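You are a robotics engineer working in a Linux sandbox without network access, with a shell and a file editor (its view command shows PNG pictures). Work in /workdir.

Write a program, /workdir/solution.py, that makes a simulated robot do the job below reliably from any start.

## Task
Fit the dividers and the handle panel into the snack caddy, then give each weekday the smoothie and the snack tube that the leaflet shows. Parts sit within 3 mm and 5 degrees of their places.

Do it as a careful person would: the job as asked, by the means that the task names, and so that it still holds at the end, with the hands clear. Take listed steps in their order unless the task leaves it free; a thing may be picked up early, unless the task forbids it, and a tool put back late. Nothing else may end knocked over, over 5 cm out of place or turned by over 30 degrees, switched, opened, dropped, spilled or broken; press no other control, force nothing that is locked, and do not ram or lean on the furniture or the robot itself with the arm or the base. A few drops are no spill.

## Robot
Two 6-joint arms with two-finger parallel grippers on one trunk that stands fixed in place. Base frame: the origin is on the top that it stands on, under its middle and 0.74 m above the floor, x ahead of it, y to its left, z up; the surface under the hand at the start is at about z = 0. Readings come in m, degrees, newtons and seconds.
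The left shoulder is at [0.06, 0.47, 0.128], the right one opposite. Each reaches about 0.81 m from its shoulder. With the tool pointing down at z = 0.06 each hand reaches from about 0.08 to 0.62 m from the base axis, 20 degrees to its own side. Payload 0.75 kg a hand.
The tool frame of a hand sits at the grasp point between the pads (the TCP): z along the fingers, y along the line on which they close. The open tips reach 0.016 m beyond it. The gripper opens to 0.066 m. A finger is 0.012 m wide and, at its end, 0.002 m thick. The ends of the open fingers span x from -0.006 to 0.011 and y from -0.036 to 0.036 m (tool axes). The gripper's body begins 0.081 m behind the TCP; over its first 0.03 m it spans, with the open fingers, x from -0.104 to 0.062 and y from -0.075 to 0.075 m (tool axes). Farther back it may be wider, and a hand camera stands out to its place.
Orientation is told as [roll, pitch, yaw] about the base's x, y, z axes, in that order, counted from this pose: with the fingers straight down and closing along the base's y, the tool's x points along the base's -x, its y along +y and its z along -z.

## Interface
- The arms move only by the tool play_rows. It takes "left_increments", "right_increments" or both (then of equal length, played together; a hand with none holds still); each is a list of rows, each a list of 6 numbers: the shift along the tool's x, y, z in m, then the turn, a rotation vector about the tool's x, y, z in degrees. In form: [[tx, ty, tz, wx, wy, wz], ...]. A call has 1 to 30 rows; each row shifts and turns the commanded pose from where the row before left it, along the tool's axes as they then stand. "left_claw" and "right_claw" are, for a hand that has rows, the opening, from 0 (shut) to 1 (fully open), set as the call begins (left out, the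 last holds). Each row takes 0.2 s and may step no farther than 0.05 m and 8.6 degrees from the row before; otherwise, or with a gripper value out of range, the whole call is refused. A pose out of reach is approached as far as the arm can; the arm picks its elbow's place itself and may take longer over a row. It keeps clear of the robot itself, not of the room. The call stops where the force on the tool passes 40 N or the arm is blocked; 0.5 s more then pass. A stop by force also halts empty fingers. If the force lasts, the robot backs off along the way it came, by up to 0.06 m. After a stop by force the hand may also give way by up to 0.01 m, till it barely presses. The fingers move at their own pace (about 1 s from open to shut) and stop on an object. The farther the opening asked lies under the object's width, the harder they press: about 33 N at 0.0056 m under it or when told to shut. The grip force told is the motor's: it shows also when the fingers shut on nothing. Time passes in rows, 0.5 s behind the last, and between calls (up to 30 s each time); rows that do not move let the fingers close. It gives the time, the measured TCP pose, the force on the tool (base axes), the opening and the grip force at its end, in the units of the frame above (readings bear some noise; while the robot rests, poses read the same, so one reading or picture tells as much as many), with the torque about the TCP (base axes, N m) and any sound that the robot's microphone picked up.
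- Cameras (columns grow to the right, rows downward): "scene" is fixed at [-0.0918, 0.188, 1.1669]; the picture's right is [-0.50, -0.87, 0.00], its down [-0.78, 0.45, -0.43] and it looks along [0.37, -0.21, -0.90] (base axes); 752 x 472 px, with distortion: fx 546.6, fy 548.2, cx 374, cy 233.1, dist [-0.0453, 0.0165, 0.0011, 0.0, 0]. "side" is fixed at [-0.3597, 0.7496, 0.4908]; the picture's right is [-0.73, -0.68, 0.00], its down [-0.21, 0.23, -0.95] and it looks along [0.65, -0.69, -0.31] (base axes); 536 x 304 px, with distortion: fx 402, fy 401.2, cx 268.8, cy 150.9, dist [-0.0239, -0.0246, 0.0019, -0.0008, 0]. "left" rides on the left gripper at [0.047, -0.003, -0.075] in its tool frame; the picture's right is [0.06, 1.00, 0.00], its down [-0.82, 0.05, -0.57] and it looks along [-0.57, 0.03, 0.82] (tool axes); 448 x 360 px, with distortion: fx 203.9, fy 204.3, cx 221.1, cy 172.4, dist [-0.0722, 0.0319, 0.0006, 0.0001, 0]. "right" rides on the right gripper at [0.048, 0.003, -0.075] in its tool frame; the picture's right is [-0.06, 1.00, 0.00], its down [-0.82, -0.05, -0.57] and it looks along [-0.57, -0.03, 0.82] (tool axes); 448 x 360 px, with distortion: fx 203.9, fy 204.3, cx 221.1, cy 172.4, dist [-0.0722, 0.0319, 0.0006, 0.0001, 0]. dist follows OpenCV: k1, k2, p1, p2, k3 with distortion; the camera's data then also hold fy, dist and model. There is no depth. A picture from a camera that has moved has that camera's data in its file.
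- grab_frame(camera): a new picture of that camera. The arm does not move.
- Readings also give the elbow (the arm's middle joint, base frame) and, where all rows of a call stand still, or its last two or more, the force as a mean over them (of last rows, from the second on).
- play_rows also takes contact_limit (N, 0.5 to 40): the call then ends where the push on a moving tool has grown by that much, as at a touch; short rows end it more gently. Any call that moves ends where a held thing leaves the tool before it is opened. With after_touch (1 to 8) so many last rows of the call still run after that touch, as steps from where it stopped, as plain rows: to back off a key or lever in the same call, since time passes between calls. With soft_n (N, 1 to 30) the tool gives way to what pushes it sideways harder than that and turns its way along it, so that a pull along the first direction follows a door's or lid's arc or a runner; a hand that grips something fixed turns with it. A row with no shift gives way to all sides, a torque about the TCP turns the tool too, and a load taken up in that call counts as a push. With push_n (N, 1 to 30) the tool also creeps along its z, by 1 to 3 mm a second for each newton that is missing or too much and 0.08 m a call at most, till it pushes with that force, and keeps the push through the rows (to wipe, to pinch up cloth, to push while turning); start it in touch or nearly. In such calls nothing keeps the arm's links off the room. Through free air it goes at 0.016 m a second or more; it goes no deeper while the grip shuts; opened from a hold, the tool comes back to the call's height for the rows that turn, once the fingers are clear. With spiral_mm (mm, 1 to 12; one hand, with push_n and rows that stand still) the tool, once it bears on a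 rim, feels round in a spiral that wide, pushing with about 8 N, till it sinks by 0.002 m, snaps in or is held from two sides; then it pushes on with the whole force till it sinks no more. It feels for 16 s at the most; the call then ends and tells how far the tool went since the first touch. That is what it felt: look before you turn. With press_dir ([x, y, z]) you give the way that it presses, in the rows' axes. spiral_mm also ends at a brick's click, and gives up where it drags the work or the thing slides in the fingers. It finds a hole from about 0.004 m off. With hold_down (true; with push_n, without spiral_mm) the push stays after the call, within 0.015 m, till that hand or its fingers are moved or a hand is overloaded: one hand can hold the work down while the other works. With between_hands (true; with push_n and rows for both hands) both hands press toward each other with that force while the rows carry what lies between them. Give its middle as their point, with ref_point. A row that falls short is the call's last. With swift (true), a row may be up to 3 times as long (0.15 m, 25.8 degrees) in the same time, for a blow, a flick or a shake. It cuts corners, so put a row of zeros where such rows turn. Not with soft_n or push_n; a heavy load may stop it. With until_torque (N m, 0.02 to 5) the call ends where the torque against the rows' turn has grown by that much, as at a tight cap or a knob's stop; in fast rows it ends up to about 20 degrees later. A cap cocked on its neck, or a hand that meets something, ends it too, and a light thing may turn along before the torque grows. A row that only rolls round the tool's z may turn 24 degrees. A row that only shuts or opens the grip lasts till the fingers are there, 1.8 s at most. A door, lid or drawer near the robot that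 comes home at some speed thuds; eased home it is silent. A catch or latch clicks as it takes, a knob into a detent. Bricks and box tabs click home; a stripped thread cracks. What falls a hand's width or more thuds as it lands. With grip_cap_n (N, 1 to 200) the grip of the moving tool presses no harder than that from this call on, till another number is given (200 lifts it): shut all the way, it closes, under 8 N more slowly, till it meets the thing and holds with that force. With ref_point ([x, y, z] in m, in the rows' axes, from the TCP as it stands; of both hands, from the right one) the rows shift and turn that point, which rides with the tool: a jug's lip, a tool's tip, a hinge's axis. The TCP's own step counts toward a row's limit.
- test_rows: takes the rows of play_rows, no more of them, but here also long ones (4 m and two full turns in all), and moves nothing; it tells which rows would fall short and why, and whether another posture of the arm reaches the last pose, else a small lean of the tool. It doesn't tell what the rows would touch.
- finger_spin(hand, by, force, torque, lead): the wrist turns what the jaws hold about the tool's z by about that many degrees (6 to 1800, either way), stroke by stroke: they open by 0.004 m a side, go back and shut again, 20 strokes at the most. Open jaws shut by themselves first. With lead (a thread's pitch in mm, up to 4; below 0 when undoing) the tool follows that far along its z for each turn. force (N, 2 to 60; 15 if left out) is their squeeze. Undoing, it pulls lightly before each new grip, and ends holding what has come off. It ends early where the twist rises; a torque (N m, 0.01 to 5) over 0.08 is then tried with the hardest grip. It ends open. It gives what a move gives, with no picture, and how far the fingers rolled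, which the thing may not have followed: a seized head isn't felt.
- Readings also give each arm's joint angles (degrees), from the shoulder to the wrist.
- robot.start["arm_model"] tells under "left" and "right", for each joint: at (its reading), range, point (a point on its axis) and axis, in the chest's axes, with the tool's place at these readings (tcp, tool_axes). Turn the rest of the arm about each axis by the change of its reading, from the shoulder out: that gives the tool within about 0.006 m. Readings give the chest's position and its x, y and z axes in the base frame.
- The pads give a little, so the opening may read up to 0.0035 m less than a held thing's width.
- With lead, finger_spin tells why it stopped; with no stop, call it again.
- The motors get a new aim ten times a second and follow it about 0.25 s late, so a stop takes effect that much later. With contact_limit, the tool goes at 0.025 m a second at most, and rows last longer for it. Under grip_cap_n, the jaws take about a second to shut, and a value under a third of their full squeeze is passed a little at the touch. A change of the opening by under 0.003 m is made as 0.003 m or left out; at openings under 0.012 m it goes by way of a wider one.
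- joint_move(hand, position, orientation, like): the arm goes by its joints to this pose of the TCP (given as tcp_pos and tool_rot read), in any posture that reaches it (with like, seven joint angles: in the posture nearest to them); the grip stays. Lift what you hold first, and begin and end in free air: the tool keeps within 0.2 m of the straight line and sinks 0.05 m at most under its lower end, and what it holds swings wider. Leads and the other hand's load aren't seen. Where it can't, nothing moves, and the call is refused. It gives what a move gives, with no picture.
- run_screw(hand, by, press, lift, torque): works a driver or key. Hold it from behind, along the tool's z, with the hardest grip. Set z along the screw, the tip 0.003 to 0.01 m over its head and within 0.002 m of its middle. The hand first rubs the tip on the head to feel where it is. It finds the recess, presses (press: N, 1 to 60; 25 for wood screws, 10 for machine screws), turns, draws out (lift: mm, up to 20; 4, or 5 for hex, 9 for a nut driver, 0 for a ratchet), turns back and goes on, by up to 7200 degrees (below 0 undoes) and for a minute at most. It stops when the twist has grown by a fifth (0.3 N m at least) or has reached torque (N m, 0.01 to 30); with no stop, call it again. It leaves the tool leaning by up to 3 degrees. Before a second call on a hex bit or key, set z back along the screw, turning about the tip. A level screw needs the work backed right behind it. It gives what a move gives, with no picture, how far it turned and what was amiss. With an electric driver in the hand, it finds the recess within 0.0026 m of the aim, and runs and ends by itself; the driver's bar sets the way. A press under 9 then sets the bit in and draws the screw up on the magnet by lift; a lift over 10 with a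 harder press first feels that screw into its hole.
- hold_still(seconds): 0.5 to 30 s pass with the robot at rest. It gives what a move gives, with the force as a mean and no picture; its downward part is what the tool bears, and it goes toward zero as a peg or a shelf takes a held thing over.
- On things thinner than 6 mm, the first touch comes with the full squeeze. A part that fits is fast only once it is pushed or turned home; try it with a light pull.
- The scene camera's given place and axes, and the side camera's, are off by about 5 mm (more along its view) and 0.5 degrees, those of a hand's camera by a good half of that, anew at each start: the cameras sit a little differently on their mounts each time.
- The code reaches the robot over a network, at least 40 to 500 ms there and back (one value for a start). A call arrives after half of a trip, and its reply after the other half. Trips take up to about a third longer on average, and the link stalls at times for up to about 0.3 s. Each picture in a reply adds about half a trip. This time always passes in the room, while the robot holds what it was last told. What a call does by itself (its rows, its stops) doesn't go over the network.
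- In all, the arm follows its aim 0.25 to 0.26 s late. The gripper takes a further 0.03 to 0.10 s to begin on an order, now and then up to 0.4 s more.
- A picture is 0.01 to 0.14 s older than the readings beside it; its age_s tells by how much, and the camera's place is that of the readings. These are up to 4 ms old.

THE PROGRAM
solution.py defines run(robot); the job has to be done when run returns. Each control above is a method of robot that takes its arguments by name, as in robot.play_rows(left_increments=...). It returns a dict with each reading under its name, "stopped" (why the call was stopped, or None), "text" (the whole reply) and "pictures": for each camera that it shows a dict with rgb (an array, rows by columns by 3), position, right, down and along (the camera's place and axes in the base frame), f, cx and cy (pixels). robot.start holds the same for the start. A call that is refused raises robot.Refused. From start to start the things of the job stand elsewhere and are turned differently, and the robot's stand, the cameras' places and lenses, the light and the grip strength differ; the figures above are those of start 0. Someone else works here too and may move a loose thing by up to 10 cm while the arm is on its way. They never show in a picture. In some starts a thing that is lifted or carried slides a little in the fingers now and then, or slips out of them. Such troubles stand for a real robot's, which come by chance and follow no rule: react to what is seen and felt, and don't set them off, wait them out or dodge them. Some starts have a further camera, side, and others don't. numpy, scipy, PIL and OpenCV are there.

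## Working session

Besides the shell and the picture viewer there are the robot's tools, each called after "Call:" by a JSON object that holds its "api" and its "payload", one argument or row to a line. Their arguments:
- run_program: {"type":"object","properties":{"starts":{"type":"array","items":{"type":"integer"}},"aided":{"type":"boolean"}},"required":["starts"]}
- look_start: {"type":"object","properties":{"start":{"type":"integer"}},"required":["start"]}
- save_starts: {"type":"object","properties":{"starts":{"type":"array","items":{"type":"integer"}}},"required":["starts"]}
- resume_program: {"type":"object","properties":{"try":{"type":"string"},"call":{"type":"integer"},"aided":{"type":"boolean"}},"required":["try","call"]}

Start 0 reads:
time_s: 0.0
left_tcp_pos: [0.3954, 0.4686, 0.2621]
left_tool_rot: [0.1, 1.2, 0.0]
left_wrist_force: [0.3, -0.2, 0.6]
left_ft_torque: [-0.01, -0.07, 0.0]
left_opening: 0.066
left_grip_force: 0.0
left_joint angles: [0.3, -3.5, 0.0, 87.6, -0.1, 97.1, 0.2]
left_elbow: [0.101, 0.4699, 0.431]
right_tcp_pos: [0.2985, -0.3744, 0.2691]
right_tool_rot: [-0.5, 0.9, 0.3]
right_wrist_force: [-0.3, 0.0, 0.2]
right_ft_torque: [0.01, 0.0, 0.01]
right_opening: 0.066
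right_grip_force: 0.1
right_joint angles: [21.9, -18.2, 0.0, 101.0, -0.1, 98.2, 21.6]
right_elbow: [0.0261, -0.4839, 0.432]
chest position: [-0.0001, -0.0001, 0.1282]
chest axes: [[1.0, 0.0, 0.0], [0.0, 1.0, 0.0], [0.0, 0.0, 1.0]]
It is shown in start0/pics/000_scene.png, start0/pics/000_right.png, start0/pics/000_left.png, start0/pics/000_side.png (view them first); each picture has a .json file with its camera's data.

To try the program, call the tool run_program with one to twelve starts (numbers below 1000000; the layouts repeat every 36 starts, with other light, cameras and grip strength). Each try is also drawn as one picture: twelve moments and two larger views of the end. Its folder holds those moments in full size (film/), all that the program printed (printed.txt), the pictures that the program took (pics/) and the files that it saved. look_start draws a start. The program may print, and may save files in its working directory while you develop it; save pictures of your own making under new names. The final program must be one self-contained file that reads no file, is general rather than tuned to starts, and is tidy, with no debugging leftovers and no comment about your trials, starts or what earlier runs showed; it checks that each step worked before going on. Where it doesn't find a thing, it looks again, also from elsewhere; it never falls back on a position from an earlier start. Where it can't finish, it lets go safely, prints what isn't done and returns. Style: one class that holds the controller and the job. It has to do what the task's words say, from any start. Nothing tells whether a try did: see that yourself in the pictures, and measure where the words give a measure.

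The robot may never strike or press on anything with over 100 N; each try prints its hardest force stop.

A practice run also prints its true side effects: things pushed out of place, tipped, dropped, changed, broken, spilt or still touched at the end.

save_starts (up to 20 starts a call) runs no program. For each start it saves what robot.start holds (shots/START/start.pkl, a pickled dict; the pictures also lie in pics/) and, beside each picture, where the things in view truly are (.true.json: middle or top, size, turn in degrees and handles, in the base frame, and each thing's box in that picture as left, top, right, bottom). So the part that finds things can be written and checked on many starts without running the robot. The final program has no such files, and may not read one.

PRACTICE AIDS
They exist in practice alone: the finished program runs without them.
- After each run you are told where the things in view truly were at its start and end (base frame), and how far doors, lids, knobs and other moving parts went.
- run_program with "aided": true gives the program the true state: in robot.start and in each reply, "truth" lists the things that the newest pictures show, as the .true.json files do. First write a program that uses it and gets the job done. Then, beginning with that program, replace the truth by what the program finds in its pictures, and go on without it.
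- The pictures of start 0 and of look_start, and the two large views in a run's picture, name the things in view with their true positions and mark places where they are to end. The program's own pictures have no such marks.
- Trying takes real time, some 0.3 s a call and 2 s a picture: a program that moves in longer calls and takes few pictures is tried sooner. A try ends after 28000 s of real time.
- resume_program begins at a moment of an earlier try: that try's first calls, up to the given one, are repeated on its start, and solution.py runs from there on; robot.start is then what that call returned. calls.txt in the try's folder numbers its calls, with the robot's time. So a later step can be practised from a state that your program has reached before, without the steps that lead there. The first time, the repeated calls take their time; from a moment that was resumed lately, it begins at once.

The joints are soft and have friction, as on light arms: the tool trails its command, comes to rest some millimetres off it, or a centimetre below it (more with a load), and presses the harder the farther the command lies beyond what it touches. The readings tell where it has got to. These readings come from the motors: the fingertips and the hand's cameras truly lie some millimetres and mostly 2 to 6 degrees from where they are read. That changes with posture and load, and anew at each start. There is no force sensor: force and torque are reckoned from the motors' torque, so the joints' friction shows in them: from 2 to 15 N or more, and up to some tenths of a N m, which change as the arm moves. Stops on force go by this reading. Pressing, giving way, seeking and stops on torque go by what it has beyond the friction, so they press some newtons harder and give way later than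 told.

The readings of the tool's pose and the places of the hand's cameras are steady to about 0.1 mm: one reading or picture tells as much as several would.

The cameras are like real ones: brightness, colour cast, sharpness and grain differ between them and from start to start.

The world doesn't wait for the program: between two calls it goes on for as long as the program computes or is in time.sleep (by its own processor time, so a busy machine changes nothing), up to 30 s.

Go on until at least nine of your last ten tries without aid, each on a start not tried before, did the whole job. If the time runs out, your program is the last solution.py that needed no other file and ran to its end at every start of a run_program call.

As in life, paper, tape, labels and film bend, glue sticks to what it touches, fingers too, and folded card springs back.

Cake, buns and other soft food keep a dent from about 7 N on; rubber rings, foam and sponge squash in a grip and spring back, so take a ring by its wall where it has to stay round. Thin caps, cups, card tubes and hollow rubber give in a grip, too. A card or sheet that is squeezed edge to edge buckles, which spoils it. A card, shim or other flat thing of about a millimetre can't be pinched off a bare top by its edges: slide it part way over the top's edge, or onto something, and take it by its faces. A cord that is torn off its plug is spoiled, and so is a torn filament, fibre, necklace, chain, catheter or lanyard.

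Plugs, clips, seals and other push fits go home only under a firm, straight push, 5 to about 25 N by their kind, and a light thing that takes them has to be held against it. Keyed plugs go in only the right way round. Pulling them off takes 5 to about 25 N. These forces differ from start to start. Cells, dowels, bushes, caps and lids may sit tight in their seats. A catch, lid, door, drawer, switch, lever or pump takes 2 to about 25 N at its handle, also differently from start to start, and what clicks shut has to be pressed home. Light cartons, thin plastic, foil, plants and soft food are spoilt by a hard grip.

```bash
cd /workdir; ls -laR . | head -50; cat start0/pics/*.json; nproc; free -g; python3 -c "import cv2, numpy, scipy; print(cv2.__version__, numpy.__version__, scipy.__version__)"
```

```text
.:
total 16
drwxr-xr-x  4 agent agent 4096 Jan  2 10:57 .
drwxr-xr-x 22 root  root  4096 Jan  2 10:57 ..
drwxr-xr-x  2 agent agent 4096 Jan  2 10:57 pics
drwxr-xr-x  3 agent agent 4096 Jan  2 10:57 start0

./pics:
total 8
drwxr-xr-x 2 agent agent 4096 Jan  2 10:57 .
drwxr-xr-x 4 agent agent 4096 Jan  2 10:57 ..

./start0:
total 12
drwxr-xr-x 3 agent agent 4096 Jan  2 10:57 .
drwxr-xr-x 4 agent agent 4096 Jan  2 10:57 ..
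drwxr-xr-x 2 agent agent 4096 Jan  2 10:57 pics

./start0/pics:
total 1132
drwxr-xr-x 2 agent agent   4096 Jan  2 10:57 .
drwxr-xr-x 3 agent agent   4096 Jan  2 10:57 ..
-rw-r--r-- 1 agent agent    274 Jan  1  1970 000_left.json
-rw-r--r-- 1 agent agent 186162 Jan  1  1970 000_left.png
-rw-r--r-- 1 agent agent    279 Jan  1  1970 000_right.json
-rw-r--r-- 1 agent agent 208253 Jan  1  1970 000_right.png
-rw-r--r-- 1 agent agent    273 Jan  1  1970 000_scene.json
-rw-r--r-- 1 agent agent 481066 Jan  1  1970 000_scene.png
-rw-r--r-- 1 agent agent    280 Jan  1  1970 000_side.json
-rw-r--r-- 1 agent agent 250069 Jan  1  1970 000_side.png
{"position": [0.3494, 0.4656, 0.339], "right": [-0.0594, 0.9982, 0.0028], "down": [0.8292, 0.0477, 0.557], "along": [0.5559, 0.0354, -0.8305], "f": 203.9, "cx": 221.1, "cy": 172.4, "fy": 204.3, "dist": [-0.0722, 0.0319, 0.0006, 0.0001, 0], "model": "radial", "age_s": 0.032}{"position": [0.2525, -0.3698, 0.3455], "right": [0.0537, 0.9985, -0.0093], "down": [0.8263, -0.0392, 0.5619], "along": [0.5607, -0.0379, -0.8272], "f": 203.9, "cx": 221.1, "cy": 172.4, "fy": 204.3, "dist": [-0.0722, 0.0319, 0.0006, 0.0001, 0], "model": "radial", "age_s": 0.044}{"position": [-0.0918, 0.188, 1.1669], "right": [-0.4979, -0.8672, 0.0], "down": [-0.7834, 0.4498, -0.4289], "along": [0.372, -0.2136, -0.9033], "f": 546.6, "cx": 374.0, "cy": 233.1, "fy": 548.2, "dist": [-0.0453, 0.0165, 0.0011, 0.0, 0], "model": "radial", "age_s": 0.088}{"position": [-0.3597, 0.7496, 0.4908], "right": [-0.7286, -0.6849, 0.0], "down": [-0.2148, 0.2285, -0.9496], "along": [0.6504, -0.6919, -0.3136], "f": 402.0, "cx": 268.8, "cy": 150.9, "fy": 401.2, "dist": [-0.0239, -0.0246, 0.0019, -0.0008, 0], "model": "radial", "age_s": 0.079}2
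               total        used        free      shared  buff/cache   available
Mem:               3           0           3           0           0           3
Swap:              0           0           0
4.12.0 2.3.5 1.16.1
```

View /workdir/start0/pics/000_scene.png

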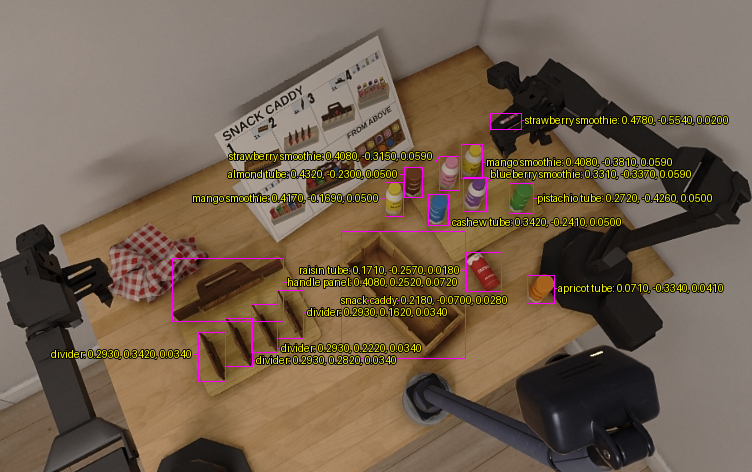

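View /workdir/start0/pics/000_right.png

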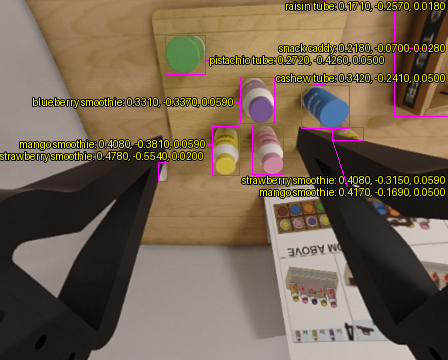

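View /workdir/start0/pics/000_left.png

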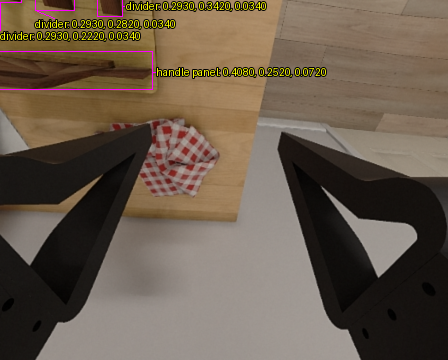

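View /workdir/start0/pics/000_side.png

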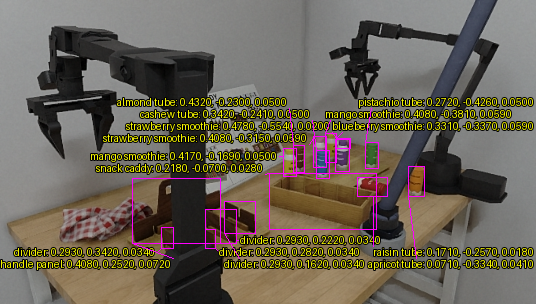

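Call:
{"api": "save_starts", "payload": {
  "starts": [0,1,2,3,4,5,6,7,8,9,10,11,12,13,14,15,16,17,18,19]
}}

```text
shots/0: start.pkl, pics/000_scene.true.json, pics/000_right.true.json, pics/000_left.true.json, pics/000_side.true.json
shots/1: start.pkl, pics/000_scene.true.json, pics/000_right.true.json, pics/000_left.true.json, pics/000_side.true.json
shots/2: start.pkl, pics/000_scene.true.json, pics/000_right.true.json, pics/000_left.true.json, pics/000_side.true.json
shots/3: start.pkl, pics/000_scene.true.json, pics/000_right.true.json, pics/000_left.true.json, pics/000_side.true.json
shots/4: start.pkl, pics/000_scene.true.json, pics/000_right.true.json, pics/000_left.true.json, pics/000_side.true.json
shots/5: start.pkl, pics/000_scene.true.json, pics/000_right.true.json, pics/000_left.true.json, pics/000_side.true.json
shots/6: start.pkl, pics/000_scene.true.json, pics/000_right.true.json, pics/000_left.true.json, pics/000_side.true.json
shots/7: start.pkl, pics/000_scene.true.json, pics/000_right.true.json, pics/000_left.true.json, pics/000_side.true.json
shots/8: start.pkl, pics/000_scene.true.json, pics/000_right.true.json, pics/000_left.true.json, pics/000_side.true.json
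shots/9: start.pkl, pics/000_scene.true.json, pics/000_right.true.json, pics/000_left.true.json, pics/000_side.true.json
shots/10: start.pkl, pics/000_scene.true.json, pics/000_right.true.json, pics/000_left.true.json, pics/000_side.true.json
shots/11: start.pkl, pics/000_scene.true.json, pics/000_right.true.json, pics/000_left.true.json, pics/000_side.true.json
shots/12: start.pkl, pics/000_scene.true.json, pics/000_right.true.json, pics/000_left.true.json, pics/000_side.true.json
shots/13: start.pkl, pics/000_scene.true.json, pics/000_right.true.json, pics/000_left.true.json, pics/000_side.true.json
shots/14: start.pkl, pics/000_scene.true.json, pics/000_right.true.json, pics/000_left.true.json, pics/000_side.true.json
shots/15: start.pkl, pics/000_scene.true.json, pics/000_right.true.json, pics/000_left.true.json, pics/000_side.true.json
shots/16: start.pkl, pics/000_scene.true.json, pics/000_right.true.json, pics/000_left.true.json, pics/000_side.true.json
shots/17: start.pkl, pics/000_scene.true.json, pics/000_right.true.json, pics/000_left.true.json, pics/000_side.true.json
shots/18: start.pkl, pics/000_scene.true.json, pics/000_right.true.json, pics/000_left.true.json, pics/000_side.true.json
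shots/19: start.pkl, pics/000_scene.true.json, pics/000_right.true.json, pics/000_left.true.json, pics/000_side.true.json
```

```bash
cd /workdir; ls shots/0 shots/0/pics; cat shots/0/pics/000_scene.true.json; echo; python3 -c "
import pickle
s=pickle.load(open('shots/0/start.pkl','rb'))
for k,v in s.items():
    if k=='pictures':
        for c,p in v.items(): print(c,{a:(b if a!='rgb' else b.shape) for a,b in p.items()})
    else: print(k,':',v)
"
```

```text
shots/0:
pics
start.pkl

shots/0/pics:
000_left.json
000_left.png
000_left.true.json
000_right.json
000_right.png
000_right.true.json
000_scene.json
000_scene.png
000_scene.true.json
000_side.json
000_side.png
000_side.true.json
{"time_s": 0.0, "things": [{"name": "snack caddy", "centre": [0.218, -0.07, 0.028], "size": [0.264, 0.116, 0.056], "yaw": 13.0, "tilt": 0, "foot_top_z": [0.0, 0.056], "box": [341, 231, 465, 358]}, {"name": "divider", "centre": [0.293, 0.342, 0.034], "size": [0.103, 0.004, 0.049], "yaw": 0.0, "tilt": 0, "foot_top_z": [0.009, 0.058], "box": [198, 332, 225, 381]}, {"name": "divider", "centre": [0.293, 0.282, 0.034], "size": [0.103, 0.004, 0.049], "yaw": 0.0, "tilt": 0, "foot_top_z": [0.009, 0.058], "box": [225, 318, 252, 366]}, {"name": "divider", "centre": [0.293, 0.222, 0.034], "size": [0.103, 0.004, 0.049], "yaw": 0.0, "tilt": 0, "foot_top_z": [0.009, 0.058], "box": [251, 304, 277, 352]}, {"name": "divider", "centre": [0.293, 0.162, 0.034], "size": [0.103, 0.004, 0.049], "yaw": 0.0, "tilt": 0, "foot_top_z": [0.009, 0.058], "box": [277, 290, 303, 338]}, {"name": "handle panel", "centre": [0.408, 0.252, 0.072], "size": [0.25, 0.006, 0.125], "yaw": -90.0, "tilt": 0, "foot_top_z": [0.009, 0.134], "box": [172, 258, 283, 321]}, {"name": "strawberry smoothie", "centre": [0.408, -0.315, 0.059], "size":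 [0.039, 0.039, 0.1], "yaw": -105.0, "tilt": 0, "foot_top_z": [0.009, 0.109], "box": [439, 156, 459, 190]}, {"name": "mango smoothie", "centre": [0.417, -0.169, 0.05], "size": [0.039, 0.039, 0.1], "yaw": 98.0, "tilt": 0, "foot_top_z": [0.0, 0.1], "box": [385, 182, 403, 216]}, {"name": "blueberry smoothie", "centre": [0.331, -0.337, 0.059], "size": [0.039, 0.039, 0.1], "yaw": -11.0, "tilt": 0, "foot_top_z": [0.009, 0.109], "box": [463, 177, 486, 211]}, {"name": "strawberry smoothie", "centre": [0.478, -0.554, 0.02], "size": [0.039, 0.039, 0.1], "yaw": 3.0, "tilt": 90, "foot_top_z": [-0.003, 0.042], "box": [490, 113, 521, 129]}, {"name": "mango smoothie", "centre": [0.408, -0.381, 0.059], "size": [0.039, 0.039, 0.1], "yaw": -69.0, "tilt": 0, "foot_top_z": [0.009, 0.109], "box": [461, 144, 482, 178]}, {"name": "raisin tube", "centre": [0.171, -0.257, 0.018], "size": [0.037, 0.037, 0.082], "yaw": -91.0, "tilt": 90, "foot_top_z": [-0.003, 0.04], "box": [466, 252, 501, 291]}, {"name": "pistachio tube", "centre": [0.272, -0.426, 0.05], "size": [0.037, 0.037, 0.082], "yaw": -71.0, "tilt": 0, "foot_top_z": [0.009, 0.091], "box": [509, 183, 533, 213]}, {"name": "apricot tube", "centre": [0.071, -0.334, 0.041], "size": [0.037, 0.037, 0.082], "yaw": 2.0, "tilt": 0, "foot_top_z": [0.0, 0.082], "box": [527, 275, 554, 303]}, {"name": "cashew tube", "centre": [0.342, -0.241, 0.05], "size": [0.037, 0.037, 0.082], "yaw": 7.0, "tilt": 0, "foot_top_z": [0.009, 0.091], "box": [428, 194, 448, 225]}, {"name": "almond tube", "centre": [0.432, -0.23, 0.05], "size": [0.037, 0.037, 0.082], "yaw": -101.0, "tilt": 0, "foot_top_z": [0.009, 0.091], "box": [404, 167, 422, 197]}]}
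stopped : None
text : time_s: 0.0
left_tcp_pos: [0.3954, 0.4686, 0.2621]
left_tool_rot: [0.1, 1.2, 0.0]
left_wrist_force: [0.3, -0.2, 0.6]
left_ft_torque: [-0.01, -0.07, 0.0]
left_opening: 0.066
left_grip_force: 0.0
left_joint angles: [0.3, -3.5, 0.0, 87.6, -0.1, 97.1, 0.2]
left_elbow: [0.101, 0.4699, 0.431]
right_tcp_pos: [0.2985, -0.3744, 0.2691]
right_tool_rot: [-0.5, 0.9, 0.3]
right_wrist_force: [-0.3, 0.0, 0.2]
right_ft_torque: [0.01, 0.0, 0.01]
right_opening: 0.066
right_grip_force: 0.1
right_joint angles: [21.9, -18.2, 0.0, 101.0, -0.1, 98.2, 21.6]
right_elbow: [0.0261, -0.4839, 0.432]
chest position: [-0.0001, -0.0001, 0.1282]
chest axes: [[1.0, 0.0, 0.0], [0.0, 1.0, 0.0], [0.0, 0.0, 1.0]]
time_s : 0.0
left_tcp_pos : [0.3954, 0.4686, 0.2621]
left_tool_rot : [0.1, 1.2, 0.0]
left_wrist_force : [0.3, -0.2, 0.6]
left_ft_torque : [-0.01, -0.07, 0.0]
left_opening : 0.066
left_grip_force : 0.0
left_joint angles : [0.3, -3.5, 0.0, 87.6, -0.1, 97.1, 0.2]
left_elbow : [0.101, 0.4699, 0.431]
right_tcp_pos : [0.2985, -0.3744, 0.2691]
right_tool_rot : [-0.5, 0.9, 0.3]
right_wrist_force : [-0.3, 0.0, 0.2]
right_ft_torque : [0.01, 0.0, 0.01]
right_opening : 0.066
right_grip_force : 0.1
right_joint angles : [21.9, -18.2, 0.0, 101.0, -0.1, 98.2, 21.6]
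right_elbow : [0.0261, -0.4839, 0.432]
chest position : [-0.0001, -0.0001, 0.1282]
chest axes : [[1.0, 0.0, 0.0], [0.0, 1.0, 0.0], [0.0, 0.0, 1.0]]
scene {'position': array([-0.0918,  0.188 ,  1.1669]), 'right': array([-0.4979, -0.8672,  0.    ]), 'down': array([-0.7834,  0.4498, -0.4289]), 'along': array([ 0.372 , -0.2136, -0.9033]), 'f': 546.6, 'cx': 374.0, 'cy': 233.1, 'fy': 548.2, 'dist': array([-0.0453,  0.0165,  0.0011,  0.    ,  0.    ]), 'model': 'radial', 'age_s': 0.088, 'rgb': (472, 752, 3)}
right {'position': array([ 0.2525, -0.3698,  0.3455]), 'right': array([ 0.0537,  0.9985, -0.0093]), 'down': array([ 0.8263, -0.0392,  0.5619]), 'along': array([ 0.5607, -0.0379, -0.8272]), 'f': 203.9, 'cx': 221.1, 'cy': 172.4, 'fy': 204.3, 'dist': array([-0.0722,  0.0319,  0.0006,  0.0001,  0.    ]), 'model': 'radial', 'age_s': 0.044, 'rgb': (360, 448, 3)}
left {'position': array([0.3494, 0.4656, 0.339 ]), 'right': array([-0.0594,  0.9982,  0.0028]), 'down': array([0.8292, 0.0477, 0.557 ]), 'along': array([ 0.5559,  0.0354, -0.8305]), 'f': 203.9, 'cx': 221.1, 'cy': 172.4, 'fy': 204.3, 'dist': array([-0.0722,  0.0319,  0.0006,  0.0001,  0.    ]), 'model': 'radial', 'age_s': 0.032, 'rgb': (360, 448, 3)}
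side {'position': array([-0.3597,  0.7496,  0.4908]), 'right': array([-0.7286, -0.6849,  0.    ]), 'down': array([-0.2148,  0.2285, -0.9496]), 'along': array([ 0.6504, -0.6919, -0.3136]), 'f': 402.0, 'cx': 268.8, 'cy': 150.9, 'fy': 401.2, 'dist': array([-0.0239, -0.0246,  0.0019, -0.0008,  0.    ]), 'model': 'radial', 'age_s': 0.079, 'rgb': (304, 536, 3)}
arm_model : {'left': {'at': [0.29, -3.47, 0.0, 87.61, -0.11, 97.14, 0.19], 'range': [[-175.0, 175.0], [-104.0, 70.0], [0.0, 0.0], [2.0, 178.0], [-175.0, 175.0], [-105.0, 126.0], [-175.0, 175.0]], 'point': [[0.06, 0.47, -0.048], [0.06, 0.47, 0.0], [0.06, 0.47, 0.0], [0.1013, 0.4698, 0.3031], [0.3003, 0.4688, 0.3235], [0.3997, 0.4683, 0.3337], [0.3974, 0.4685, 0.229]], 'axis': [[0.0, 0.0, -1.0], [0.005, 1.0, 0.0], [0.0, 0.0, 0.0], [0.005, 1.0, 0.0], [-0.9948, 0.005, -0.1019], [0.0049, 1.0, 0.0019], [0.0224, -0.002, 0.9997]], 'slides': [False, False, False, False, False, False, False], 'tcp': [0.3953, 0.4687, 0.134], 'tool_axes': [[-0.9998, 0.0006, 0.0216], [0.0007, 1.0, 0.002], [-0.0216, 0.002, -0.9998]]}, 'right': {'at': [21.95, -18.17, 0.0, 101.03, -0.06, 98.22, 21.57], 'range': [[-175.0, 175.0], [-104.0, 70.0], [0.0, 0.0], [2.0, 178.0], [-175.0, 175.0], [-105.0, 126.0], [-175.0, 175.0]], 'point': [[0.06, -0.47, -0.048], [0.06, -0.47, 0.0], [0.06, -0.47, 0.0], [0.0257, -0.4838, 0.3036], [0.2098, -0.4097, 0.3285], [0.3018, -0.3726, 0.3409], [0.3, -0.3734, 0.2362]], 'axis': [[0.0, 0.0, 1.0], [-0.3737, 0.9275, 0.0], [0.0, 0.0, 0.0], [-0.3737, 0.9275, 0.0], [0.9204, 0.3708, 0.1243], [-0.3736, 0.9276, -0.0011], [-0.0171, -0.008, -0.9998]], 'slides': [False, False, False, False, False, False, False], 'tcp': [0.2985, -0.3742, 0.1412], 'tool_axes': [[-0.9999, -0.0055, 0.0163], [-0.0057, 1.0, -0.0079], [-0.0163, -0.008, -0.9998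]]}}
```

Call:
{"api": "save_starts", "payload": {
  "starts": [20,21,22,23,24,25,26,27,28,29,30,31,32,33,34,35]
}}

```text
shots/20: start.pkl, pics/000_scene.true.json, pics/000_right.true.json, pics/000_left.true.json, pics/000_side.true.json
shots/21: start.pkl, pics/000_scene.true.json, pics/000_right.true.json, pics/000_left.true.json, pics/000_side.true.json
shots/22: start.pkl, pics/000_scene.true.json, pics/000_right.true.json, pics/000_left.true.json, pics/000_side.true.json
shots/23: start.pkl, pics/000_scene.true.json, pics/000_right.true.json, pics/000_left.true.json, pics/000_side.true.json
shots/24: start.pkl, pics/000_scene.true.json, pics/000_right.true.json, pics/000_left.true.json, pics/000_side.true.json
shots/25: start.pkl, pics/000_scene.true.json, pics/000_right.true.json, pics/000_left.true.json, pics/000_side.true.json
shots/26: start.pkl, pics/000_scene.true.json, pics/000_right.true.json, pics/000_left.true.json, pics/000_side.true.json
shots/27: start.pkl, pics/000_scene.true.json, pics/000_right.true.json, pics/000_left.true.json, pics/000_side.true.json
shots/28: start.pkl, pics/000_scene.true.json, pics/000_right.true.json, pics/000_left.true.json, pics/000_side.true.json
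shots/29: start.pkl, pics/000_scene.true.json, pics/000_right.true.json, pics/000_left.true.json, pics/000_side.true.json
shots/30: start.pkl, pics/000_scene.true.json, pics/000_right.true.json, pics/000_left.true.json, pics/000_side.true.json
shots/31: start.pkl, pics/000_scene.true.json, pics/000_right.true.json, pics/000_left.true.json, pics/000_side.true.json
shots/32: start.pkl, pics/000_scene.true.json, pics/000_right.true.json, pics/000_left.true.json, pics/000_side.true.json
shots/33: start.pkl, pics/000_scene.true.json, pics/000_right.true.json, pics/000_left.true.json, pics/000_side.true.json
shots/34: start.pkl, pics/000_scene.true.json, pics/000_right.true.json, pics/000_left.true.json, pics/000_side.true.json
shots/35: start.pkl, pics/000_scene.true.json, pics/000_right.true.json, pics/000_left.true.json, pics/000_side.true.json
```

```bash
cd /workdir; mkdir -p v; python3 -c "
import cv2
im=cv2.imread('shots/0/pics/000_scene.png')
cv2.imwrite('v/a.png',cv2.resize(im,None,fx=2,fy=2,interpolation=cv2.INTER_CUBIC))
cv2.imwrite('v/b.png',cv2.resize(im[25:250,200:430],None,fx=5,fy=5,interpolation=cv2.INTER_CUBIC))
"
```

```text
(no output)
```

View /workdir/v/a.png

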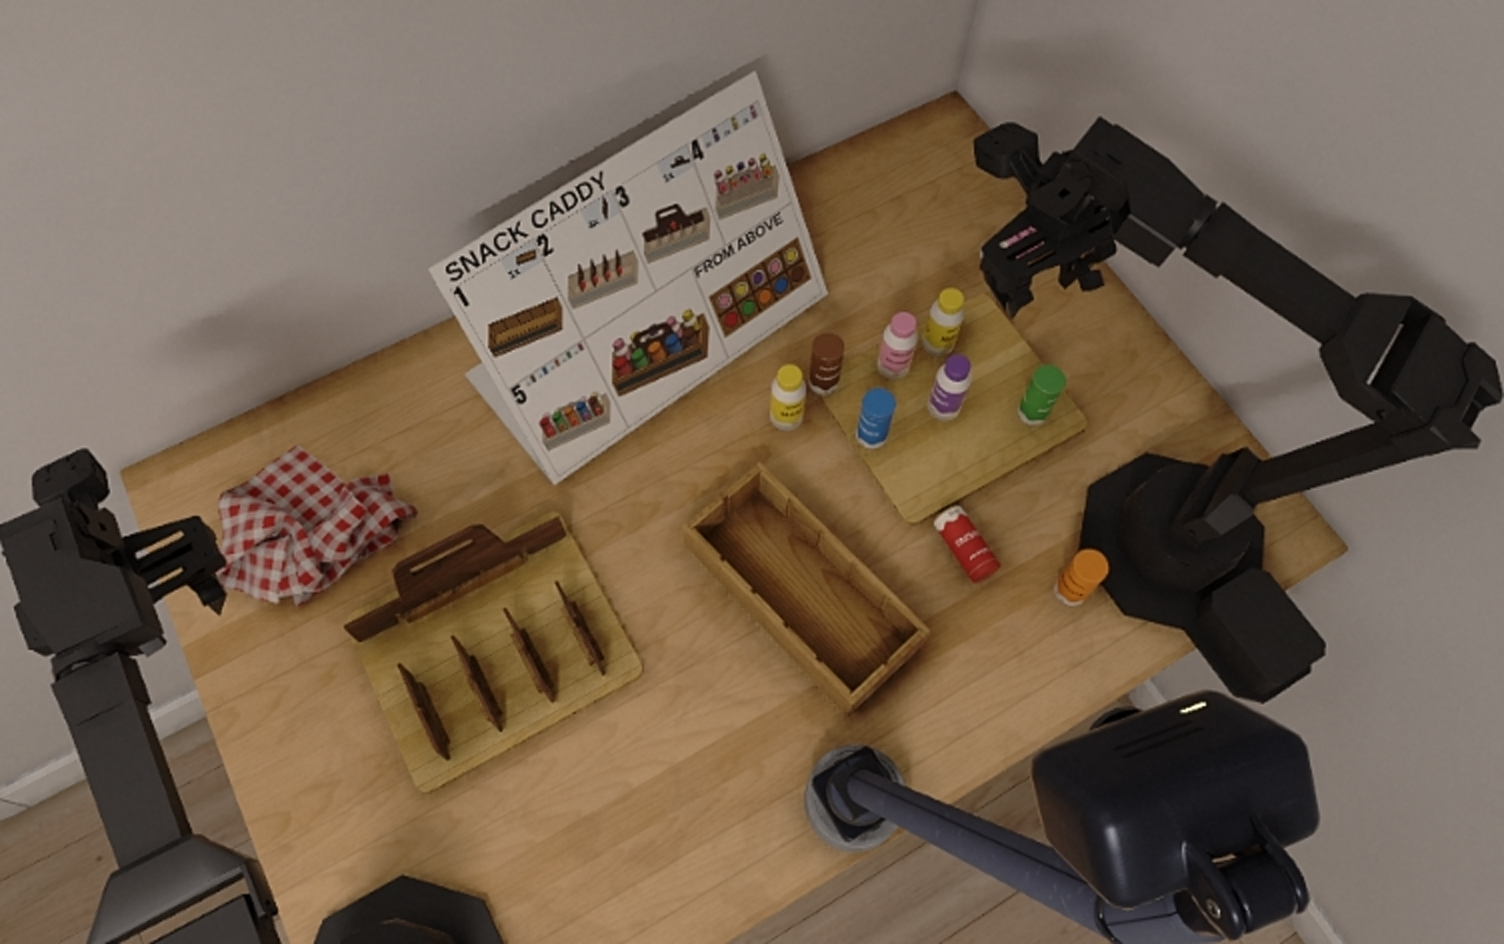

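View /workdir/v/b.png

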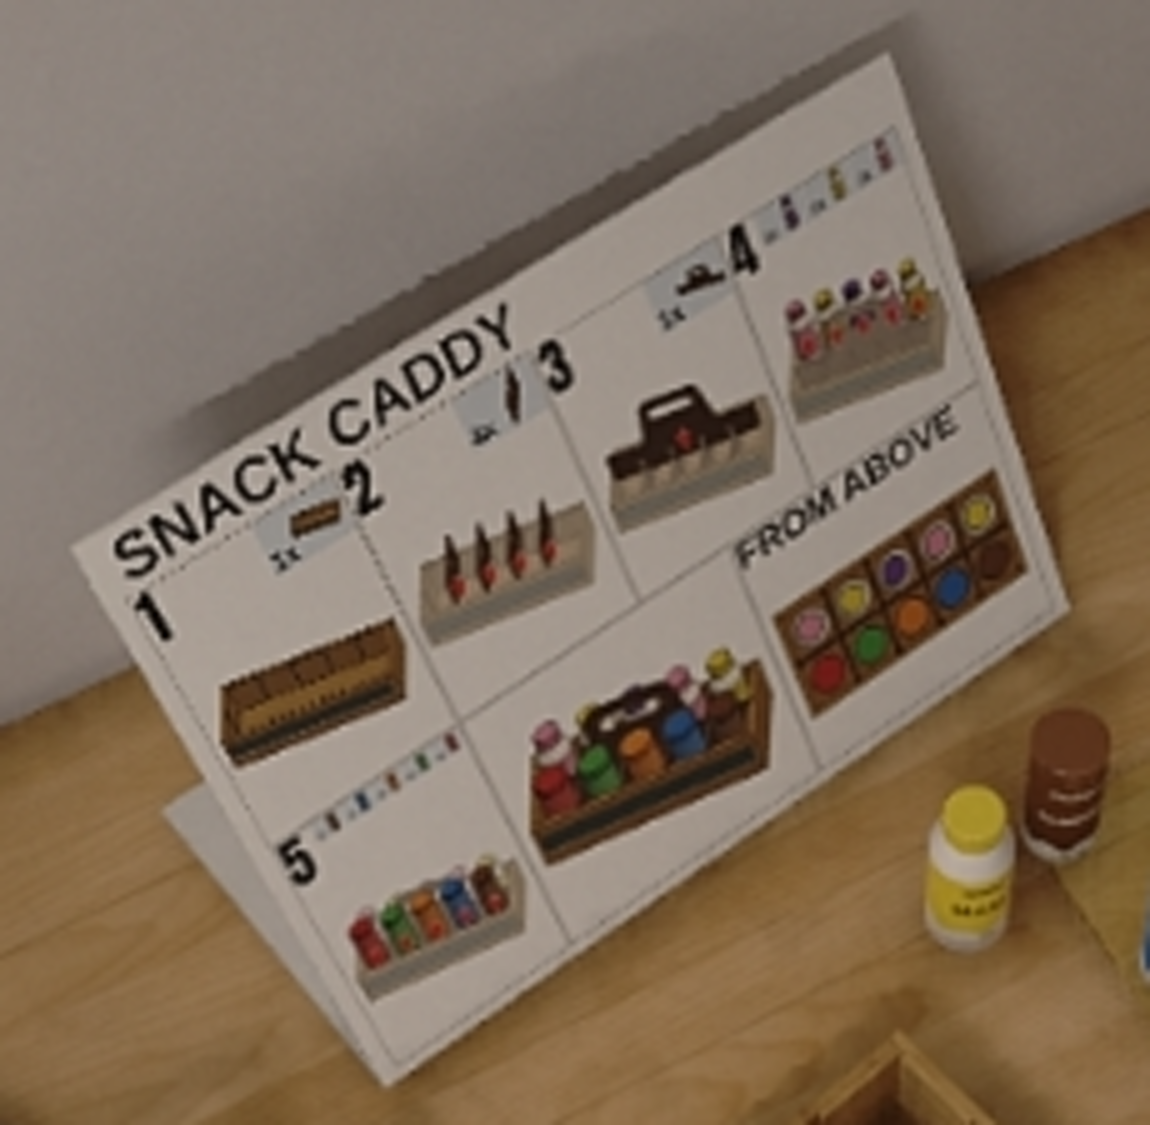

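```bash
cd /workdir; python3 -c "
import cv2, numpy as np
for g in range(6):
    ims=[]
    for s in range(g*6,g*6+6):
        im=cv2.imread(f'shots/{s}/pics/000_scene.png')
        cv2.putText(im,str(s),(10,30),0,1,(0,0,255),2)
        ims.append(im)
    print([i.shape for i in ims])
    ims=[cv2.resize(i,(752,472)) for i in ims]
    cv2.imwrite(f'v/g{g}.png',np.vstack([np.hstack(ims[i:i+2]) for i in (0,2,4)]))
"
python3 - <<'E'
import json,pickle,os
for s in range(36):
    t=json.load(open(f'shots/{s}/pics/000_scene.true.json'))['things']
    st=pickle.load(open(f'shots/{s}/start.pkl','rb'))
    print(s,list(st['pictures']),st['pictures']['scene']['position'],len(t), st['left_tcp_pos'],st['right_tcp_pos'], st['arm_model']['left']['point'][0])
    for x in t:
        if x['name'] in('snack caddy','handle panel'): print('    ',x['name'],x['centre'],x['size'],x['yaw'],x['tilt'])
E
```

```text
[(472, 752, 3), (472, 752, 3), (472, 752, 3), (472, 752, 3), (472, 752, 3), (472, 752, 3)]
[(472, 752, 3), (472, 752, 3), (472, 752, 3), (472, 752, 3), (472, 752, 3), (472, 752, 3)]
[(472, 752, 3), (472, 752, 3), (472, 752, 3), (472, 752, 3), (472, 752, 3), (472, 752, 3)]
[(472, 752, 3), (472, 752, 3), (472, 752, 3), (472, 752, 3), (472, 752, 3), (472, 752, 3)]
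[(472, 752, 3), (472, 752, 3), (472, 752, 3), (472, 752, 3), (472, 752, 3), (472, 752, 3)]
[(472, 752, 3), (472, 752, 3), (472, 752, 3), (472, 752, 3), (472, 752, 3), (472, 752, 3)]
0 ['scene', 'right', 'left', 'side'] [-0.0918  0.188   1.1669] 16 [0.3954, 0.4686, 0.2621] [0.2985, -0.3744, 0.2691] [0.06, 0.47, -0.048]
     snack caddy [0.218, -0.07, 0.028] [0.264, 0.116, 0.056] 13.0 0
     handle panel [0.408, 0.252, 0.072] [0.25, 0.006, 0.125] -90.0 0
1 ['scene', 'right', 'left', 'side'] [-0.014   0.0691  1.1201] 16 [0.3958, 0.4694, 0.2718] [0.3089, -0.3571, 0.2783] [0.06, 0.47, -0.048]
     snack caddy [0.267, 0.021, 0.028] [0.264, 0.116, 0.056] 170.0 0
     handle panel [0.408, 0.252, 0.072] [0.25, 0.006, 0.125] -90.0 0
2 ['scene', 'right', 'left', 'side'] [0.0062 0.0192 1.1141] 16 [0.3954, 0.4693, 0.2592] [0.3374, -0.3739, 0.2671] [0.06, 0.47, -0.048]
     snack caddy [0.309, -0.027, 0.028] [0.264, 0.116, 0.056] -18.0 0
     handle panel [0.408, 0.252, 0.072] [0.25, 0.006, 0.125] -90.0 0
3 ['scene', 'right', 'left', 'side'] [-0.0839 -0.043   1.0921] 16 [0.394, 0.4705, 0.2014] [0.2982, -0.3795, 0.322] [0.06, 0.47, -0.048]
     snack caddy [0.22, -0.078, 0.028] [0.264, 0.116, 0.056] -160.0 0
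     handle panel [0.375, 0.289, 0.072] [0.25, 0.006, 0.125] -70.0 0
4 ['scene', 'right', 'left', 'side'] [-0.0126  0.1603  1.0886] 16 [0.2874, 0.0052, 0.2235] [0.2995, -0.3555, 0.277] [0.06, 0.47, -0.048]
     snack caddy [0.241, -0.002, 0.028] [0.264, 0.116, 0.056] -23.0 0
     handle panel [0.408, 0.252, 0.072] [0.25, 0.006, 0.125] -90.0 0
5 ['scene', 'right', 'left', 'side'] [0.0242 0.1514 1.1785] 16 [0.3952, 0.4693, 0.2571] [0.3194, -0.435, 0.2632] [0.06, 0.47, -0.048]
     snack caddy [0.27, -0.041, 0.028] [0.264, 0.116, 0.056] 118.0 0
     handle panel [0.408, 0.252, 0.072] [0.25, 0.006, 0.125] -90.0 0
6 ['scene', 'right', 'left', 'side'] [-0.1003 -0.2165  1.1395] 16 [0.3943, 0.4685, 0.2018] [0.2804, -0.4227, 0.3332] [0.06, 0.47, -0.048]
     snack caddy [0.251, -0.002, 0.028] [0.264, 0.116, 0.056] -178.0 0
     handle panel [0.408, 0.252, 0.072] [0.25, 0.006, 0.125] -90.0 0
7 ['scene', 'right', 'left', 'side'] [4.0000e-04 9.7300e-02 1.1015e+00] 16 [0.3944, 0.4693, 0.2017] [0.2621, -0.3576, 0.3179] [0.06, 0.47, -0.048]
     snack caddy [0.296, -0.058, 0.028] [0.264, 0.116, 0.056] -18.0 0
     handle panel [0.37, 0.292, 0.072] [0.25, 0.006, 0.125] -69.0 0
8 ['scene', 'right', 'left', 'side'] [-0.0289 -0.0459  1.1646] 16 [0.3954, 0.4696, 0.2603] [0.3133, -0.2775, 0.2672] [0.06, 0.47, -0.048]
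     snack caddy [0.308, -0.01, 0.028] [0.264, 0.116, 0.056] 10.0 0
     handle panel [0.408, 0.252, 0.072] [0.25, 0.006, 0.125] -90.0 0
9 ['scene', 'right', 'left', 'side'] [-0.2877  0.1467  1.4481] 16 [0.3943, 0.4684, 0.202] [0.2745, -0.3164, 0.3559] [0.06, 0.47, -0.048]
     snack caddy [0.219, -0.058, 0.028] [0.264, 0.116, 0.056] 50.0 0
     handle panel [0.358, 0.252, 0.072] [0.25, 0.006, 0.125] -90.0 0
10 ['scene', 'right', 'left', 'side'] [0.047  0.1462 1.1736] 16 [0.3966, 0.4714, 0.3025] [0.2948, -0.4503, 0.3107] [0.06, 0.47, -0.048]
     snack caddy [0.274, -0.041, 0.028] [0.264, 0.116, 0.056] 6.0 0
     handle panel [0.408, 0.252, 0.072] [0.25, 0.006, 0.125] -90.0 0
11 ['scene', 'right', 'left', 'side'] [-0.103  -0.0378  1.1324] 16 [0.396, 0.472, 0.2917] [0.2975, -0.4339, 0.2982] [0.06, 0.47, -0.048]
     snack caddy [0.231, -0.055, 0.028] [0.264, 0.116, 0.056] 8.0 0
     handle panel [0.358, 0.252, 0.072] [0.25, 0.006, 0.125] -90.0 0
12 ['scene', 'right', 'left', 'side'] [-0.0973  0.0996  1.1651] 16 [0.3949, 0.4717, 0.241] [0.3461, -0.4249, 0.2482] [0.06, 0.47, -0.048]
     snack caddy [0.244, -0.039, 0.028] [0.264, 0.116, 0.056] -136.0 0
     handle panel [0.408, 0.252, 0.072] [0.25, 0.006, 0.125] -90.0 0
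13 ['scene', 'right', 'left', 'side'] [-0.1625  0.3176  1.4015] 16 [0.3942, 0.472, 0.2017] [0.2459, -0.3399, 0.3522] [0.06, 0.47, -0.048]
     snack caddy [0.239, -0.056, 0.028] [0.264, 0.116, 0.056] 63.0 0
     handle panel [0.408, 0.252, 0.072] [0.25, 0.006, 0.125] -90.0 0
14 ['scene', 'right', 'left', 'side'] [-0.1021  0.1656  1.4641] 16 [0.2875, -0.0011, 0.2234] [0.2702, -0.4151, 0.2713] [0.06, 0.47, -0.048]
     snack caddy [0.264, -0.044, 0.028] [0.264, 0.116, 0.056] -36.0 0
     handle panel [0.408, 0.252, 0.072] [0.25, 0.006, 0.125] -90.0 0
15 ['scene', 'right', 'left', 'side'] [0.0039 0.215  1.1115] 16 [0.3939, 0.4683, 0.2015] [0.2969, -0.3426, 0.3245] [0.06, 0.47, -0.048]
     snack caddy [0.244, -0.027, 0.028] [0.264, 0.116, 0.056] -37.0 0
     handle panel [0.408, 0.252, 0.072] [0.25, 0.006, 0.125] -90.0 0
16 ['scene', 'right', 'left', 'side'] [-0.2012 -0.0927  1.4268] 16 [0.3951, 0.4711, 0.2599] [0.3585, -0.4031, 0.2676] [0.06, 0.47, -0.048]
     snack caddy [0.298, -0.029, 0.028] [0.264, 0.116, 0.056] 145.0 0
     handle panel [0.408, 0.252, 0.072] [0.25, 0.006, 0.125] -90.0 0
17 ['scene', 'right', 'left', 'side'] [-0.0373  0.0852  1.1026] 16 [0.3944, 0.4684, 0.2022] [0.2545, -0.3683, 0.3519] [0.06, 0.47, -0.048]
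     snack caddy [0.22, -0.003, 0.028] [0.264, 0.116, 0.056] 168.0 0
     handle panel [0.408, 0.252, 0.072] [0.25, 0.006, 0.125] -90.0 0
18 ['scene', 'right', 'left', 'side'] [-0.021   0.1041  1.1656] 16 [0.3954, 0.4711, 0.2557] [0.3049, -0.3475, 0.2628] [0.06, 0.47, -0.048]
     snack caddy [0.234, 0.017, 0.028] [0.264, 0.116, 0.056] 169.0 0
     handle panel [0.408, 0.252, 0.072] [0.25, 0.006, 0.125] -90.0 0
19 ['scene', 'right', 'left', 'side'] [0.4061 0.1324 1.1394] 16 [0.3963, 0.471, 0.2912] [0.2714, -0.3966, 0.2974] [0.06, 0.47, -0.048]
     snack caddy [0.275, -0.042, 0.028] [0.264, 0.116, 0.056] -79.0 0
     handle panel [0.408, 0.252, 0.072] [0.25, 0.006, 0.125] -90.0 0
20 ['scene', 'right', 'left', 'side'] [-0.08   -0.0327  1.1278] 16 [0.3961, 0.47, 0.2804] [0.284, -0.439, 0.2871] [0.06, 0.47, -0.048]
     snack caddy [0.304, -0.06, 0.028] [0.264, 0.116, 0.056] 160.0 0
     handle panel [0.408, 0.252, 0.072] [0.25, 0.006, 0.125] -90.0 0
21 ['scene', 'right', 'left', 'side'] [0.4323 0.026  1.1473] 16 [0.3943, 0.4715, 0.2018] [0.2484, -0.3748, 0.3136] [0.06, 0.47, -0.048]
     snack caddy [0.348, -0.049, 0.028] [0.264, 0.116, 0.056] -58.0 0
     handle panel [0.408, 0.252, 0.072] [0.25, 0.006, 0.125] -90.0 0
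22 ['scene', 'right', 'left', 'side'] [0.0288 0.013  1.1986] 16 [0.3938, 0.4697, 0.2008] [0.2471, -0.3824, 0.3415] [0.06, 0.47, -0.048]
     snack caddy [0.234, -0.045, 0.028] [0.264, 0.116, 0.056] -124.0 0
     handle panel [0.408, 0.252, 0.072] [0.25, 0.006, 0.125] -90.0 0
23 ['scene', 'right', 'left', 'side'] [0.2973 0.0956 1.1403] 16 [0.3953, 0.4703, 0.2516] [0.2768, -0.3924, 0.2585] [0.06, 0.47, -0.048]
     snack caddy [0.297, -0.059, 0.028] [0.264, 0.116, 0.056] 7.0 0
     handle panel [0.408, 0.252, 0.072] [0.25, 0.006, 0.125] -90.0 0
24 ['scene', 'right', 'left', 'side'] [0.3739 0.1245 1.4846] 16 [0.3938, 0.4692, 0.2018] [0.3029, -0.2896, 0.3198] [0.06, 0.47, -0.048]
     snack caddy [0.278, -0.043, 0.028] [0.264, 0.116, 0.056] 67.0 0
     handle panel [0.408, 0.252, 0.072] [0.25, 0.006, 0.125] -90.0 0
25 ['scene', 'right', 'left', 'side'] [-0.0426 -0.0671  1.1674] 16 [0.3938, 0.4714, 0.2015] [0.2913, -0.3013, 0.3272] [0.06, 0.47, -0.048]
     snack caddy [0.235, -0.043, 0.028] [0.264, 0.116, 0.056] -176.0 0
     handle panel [0.408, 0.252, 0.072] [0.25, 0.006, 0.125] -90.0 0
26 ['scene', 'right', 'left', 'side'] [0.0407 0.109  1.1194] 16 [0.3955, 0.4719, 0.2599] [0.3979, -0.4431, 0.2661] [0.06, 0.47, -0.048]
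     snack caddy [0.286, -0.015, 0.028] [0.264, 0.116, 0.056] -156.0 0
     handle panel [0.408, 0.252, 0.072] [0.25, 0.006, 0.125] -90.0 0
27 ['scene', 'right', 'left', 'side'] [ 0.012  -0.0981  1.1736] 16 [0.3942, 0.4689, 0.2018] [0.2623, -0.4048, 0.3182] [0.06, 0.47, -0.048]
     snack caddy [0.288, -0.076, 0.028] [0.264, 0.116, 0.056] 179.0 0
     handle panel [0.408, 0.252, 0.072] [0.25, 0.006, 0.125] -90.0 0
28 ['scene', 'right', 'left', 'side'] [-0.0769  0.0796  1.0748] 16 [0.3941, 0.4684, 0.202] [0.3935, -0.472, 0.2014] [0.06, 0.47, -0.048]
     snack caddy [0.252, -0.066, 0.028] [0.264, 0.116, 0.056] -29.0 0
     handle panel [0.408, 0.252, 0.072] [0.25, 0.006, 0.125] -90.0 0
29 ['scene', 'right', 'left', 'side'] [0.0398 0.0252 1.1922] 16 [0.3955, 0.4703, 0.263] [0.3916, -0.3992, 0.2705] [0.06, 0.47, -0.048]
     snack caddy [0.241, 0.011, 0.028] [0.264, 0.116, 0.056] 172.0 0
     handle panel [0.408, 0.252, 0.072] [0.25, 0.006, 0.125] -90.0 0
30 ['scene', 'right', 'left', 'side'] [-0.119   0.0141  1.1368] 16 [0.3942, 0.4697, 0.2019] [0.2985, -0.4181, 0.3502] [0.06, 0.47, -0.048]
     snack caddy [0.243, -0.075, 0.028] [0.264, 0.116, 0.056] -179.0 0
     handle panel [0.408, 0.252, 0.072] [0.25, 0.006, 0.125] -90.0 0
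31 ['scene', 'right', 'left', 'side'] [-0.0459 -0.0636  1.1117] 16 [0.3958, 0.4717, 0.2815] [0.2704, -0.4055, 0.2882] [0.06, 0.47, -0.048]
     snack caddy [0.231, -0.008, 0.028] [0.264, 0.116, 0.056] 22.0 0
     handle panel [0.408, 0.252, 0.072] [0.25, 0.006, 0.125] -90.0 0
32 ['scene', 'right', 'left', 'side'] [ 0.139  -0.2113  1.1751] 16 [0.3952, 0.4694, 0.2509] [0.3117, -0.4482, 0.2572] [0.06, 0.47, -0.048]
     snack caddy [0.267, -0.049, 0.028] [0.264, 0.116, 0.056] 79.0 0
     handle panel [0.371, 0.281, 0.072] [0.25, 0.006, 0.125] -76.0 0
33 ['scene', 'right', 'left', 'side'] [ 0.0381 -0.171   1.1758] 16 [0.3954, 0.471, 0.2648] [0.3568, -0.3936, 0.2722] [0.06, 0.47, -0.048]
     snack caddy [0.281, -0.052, 0.028] [0.264, 0.116, 0.056] -105.0 0
     handle panel [0.408, 0.252, 0.072] [0.25, 0.006, 0.125] -90.0 0
34 ['scene', 'right', 'left', 'side'] [0.114  0.0635 1.1956] 16 [0.3939, 0.4692, 0.2016] [0.3564, -0.4543, 0.3174] [0.06, 0.47, -0.048]
     snack caddy [0.333, -0.042, 0.028] [0.264, 0.116, 0.056] -99.0 0
     handle panel [0.408, 0.252, 0.072] [0.25, 0.006, 0.125] -90.0 0
35 ['scene', 'right', 'left', 'side'] [ 0.0494 -0.1028  1.1379] 16 [0.2872, -0.0022, 0.2232] [0.3187, -0.3915, 0.2958] [0.06, 0.47, -0.048]
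     snack caddy [0.276, -0.044, 0.028] [0.264, 0.116, 0.056] -24.0 0
     handle panel [0.408, 0.252, 0.072] [0.25, 0.006, 0.125] -90.0 0
```

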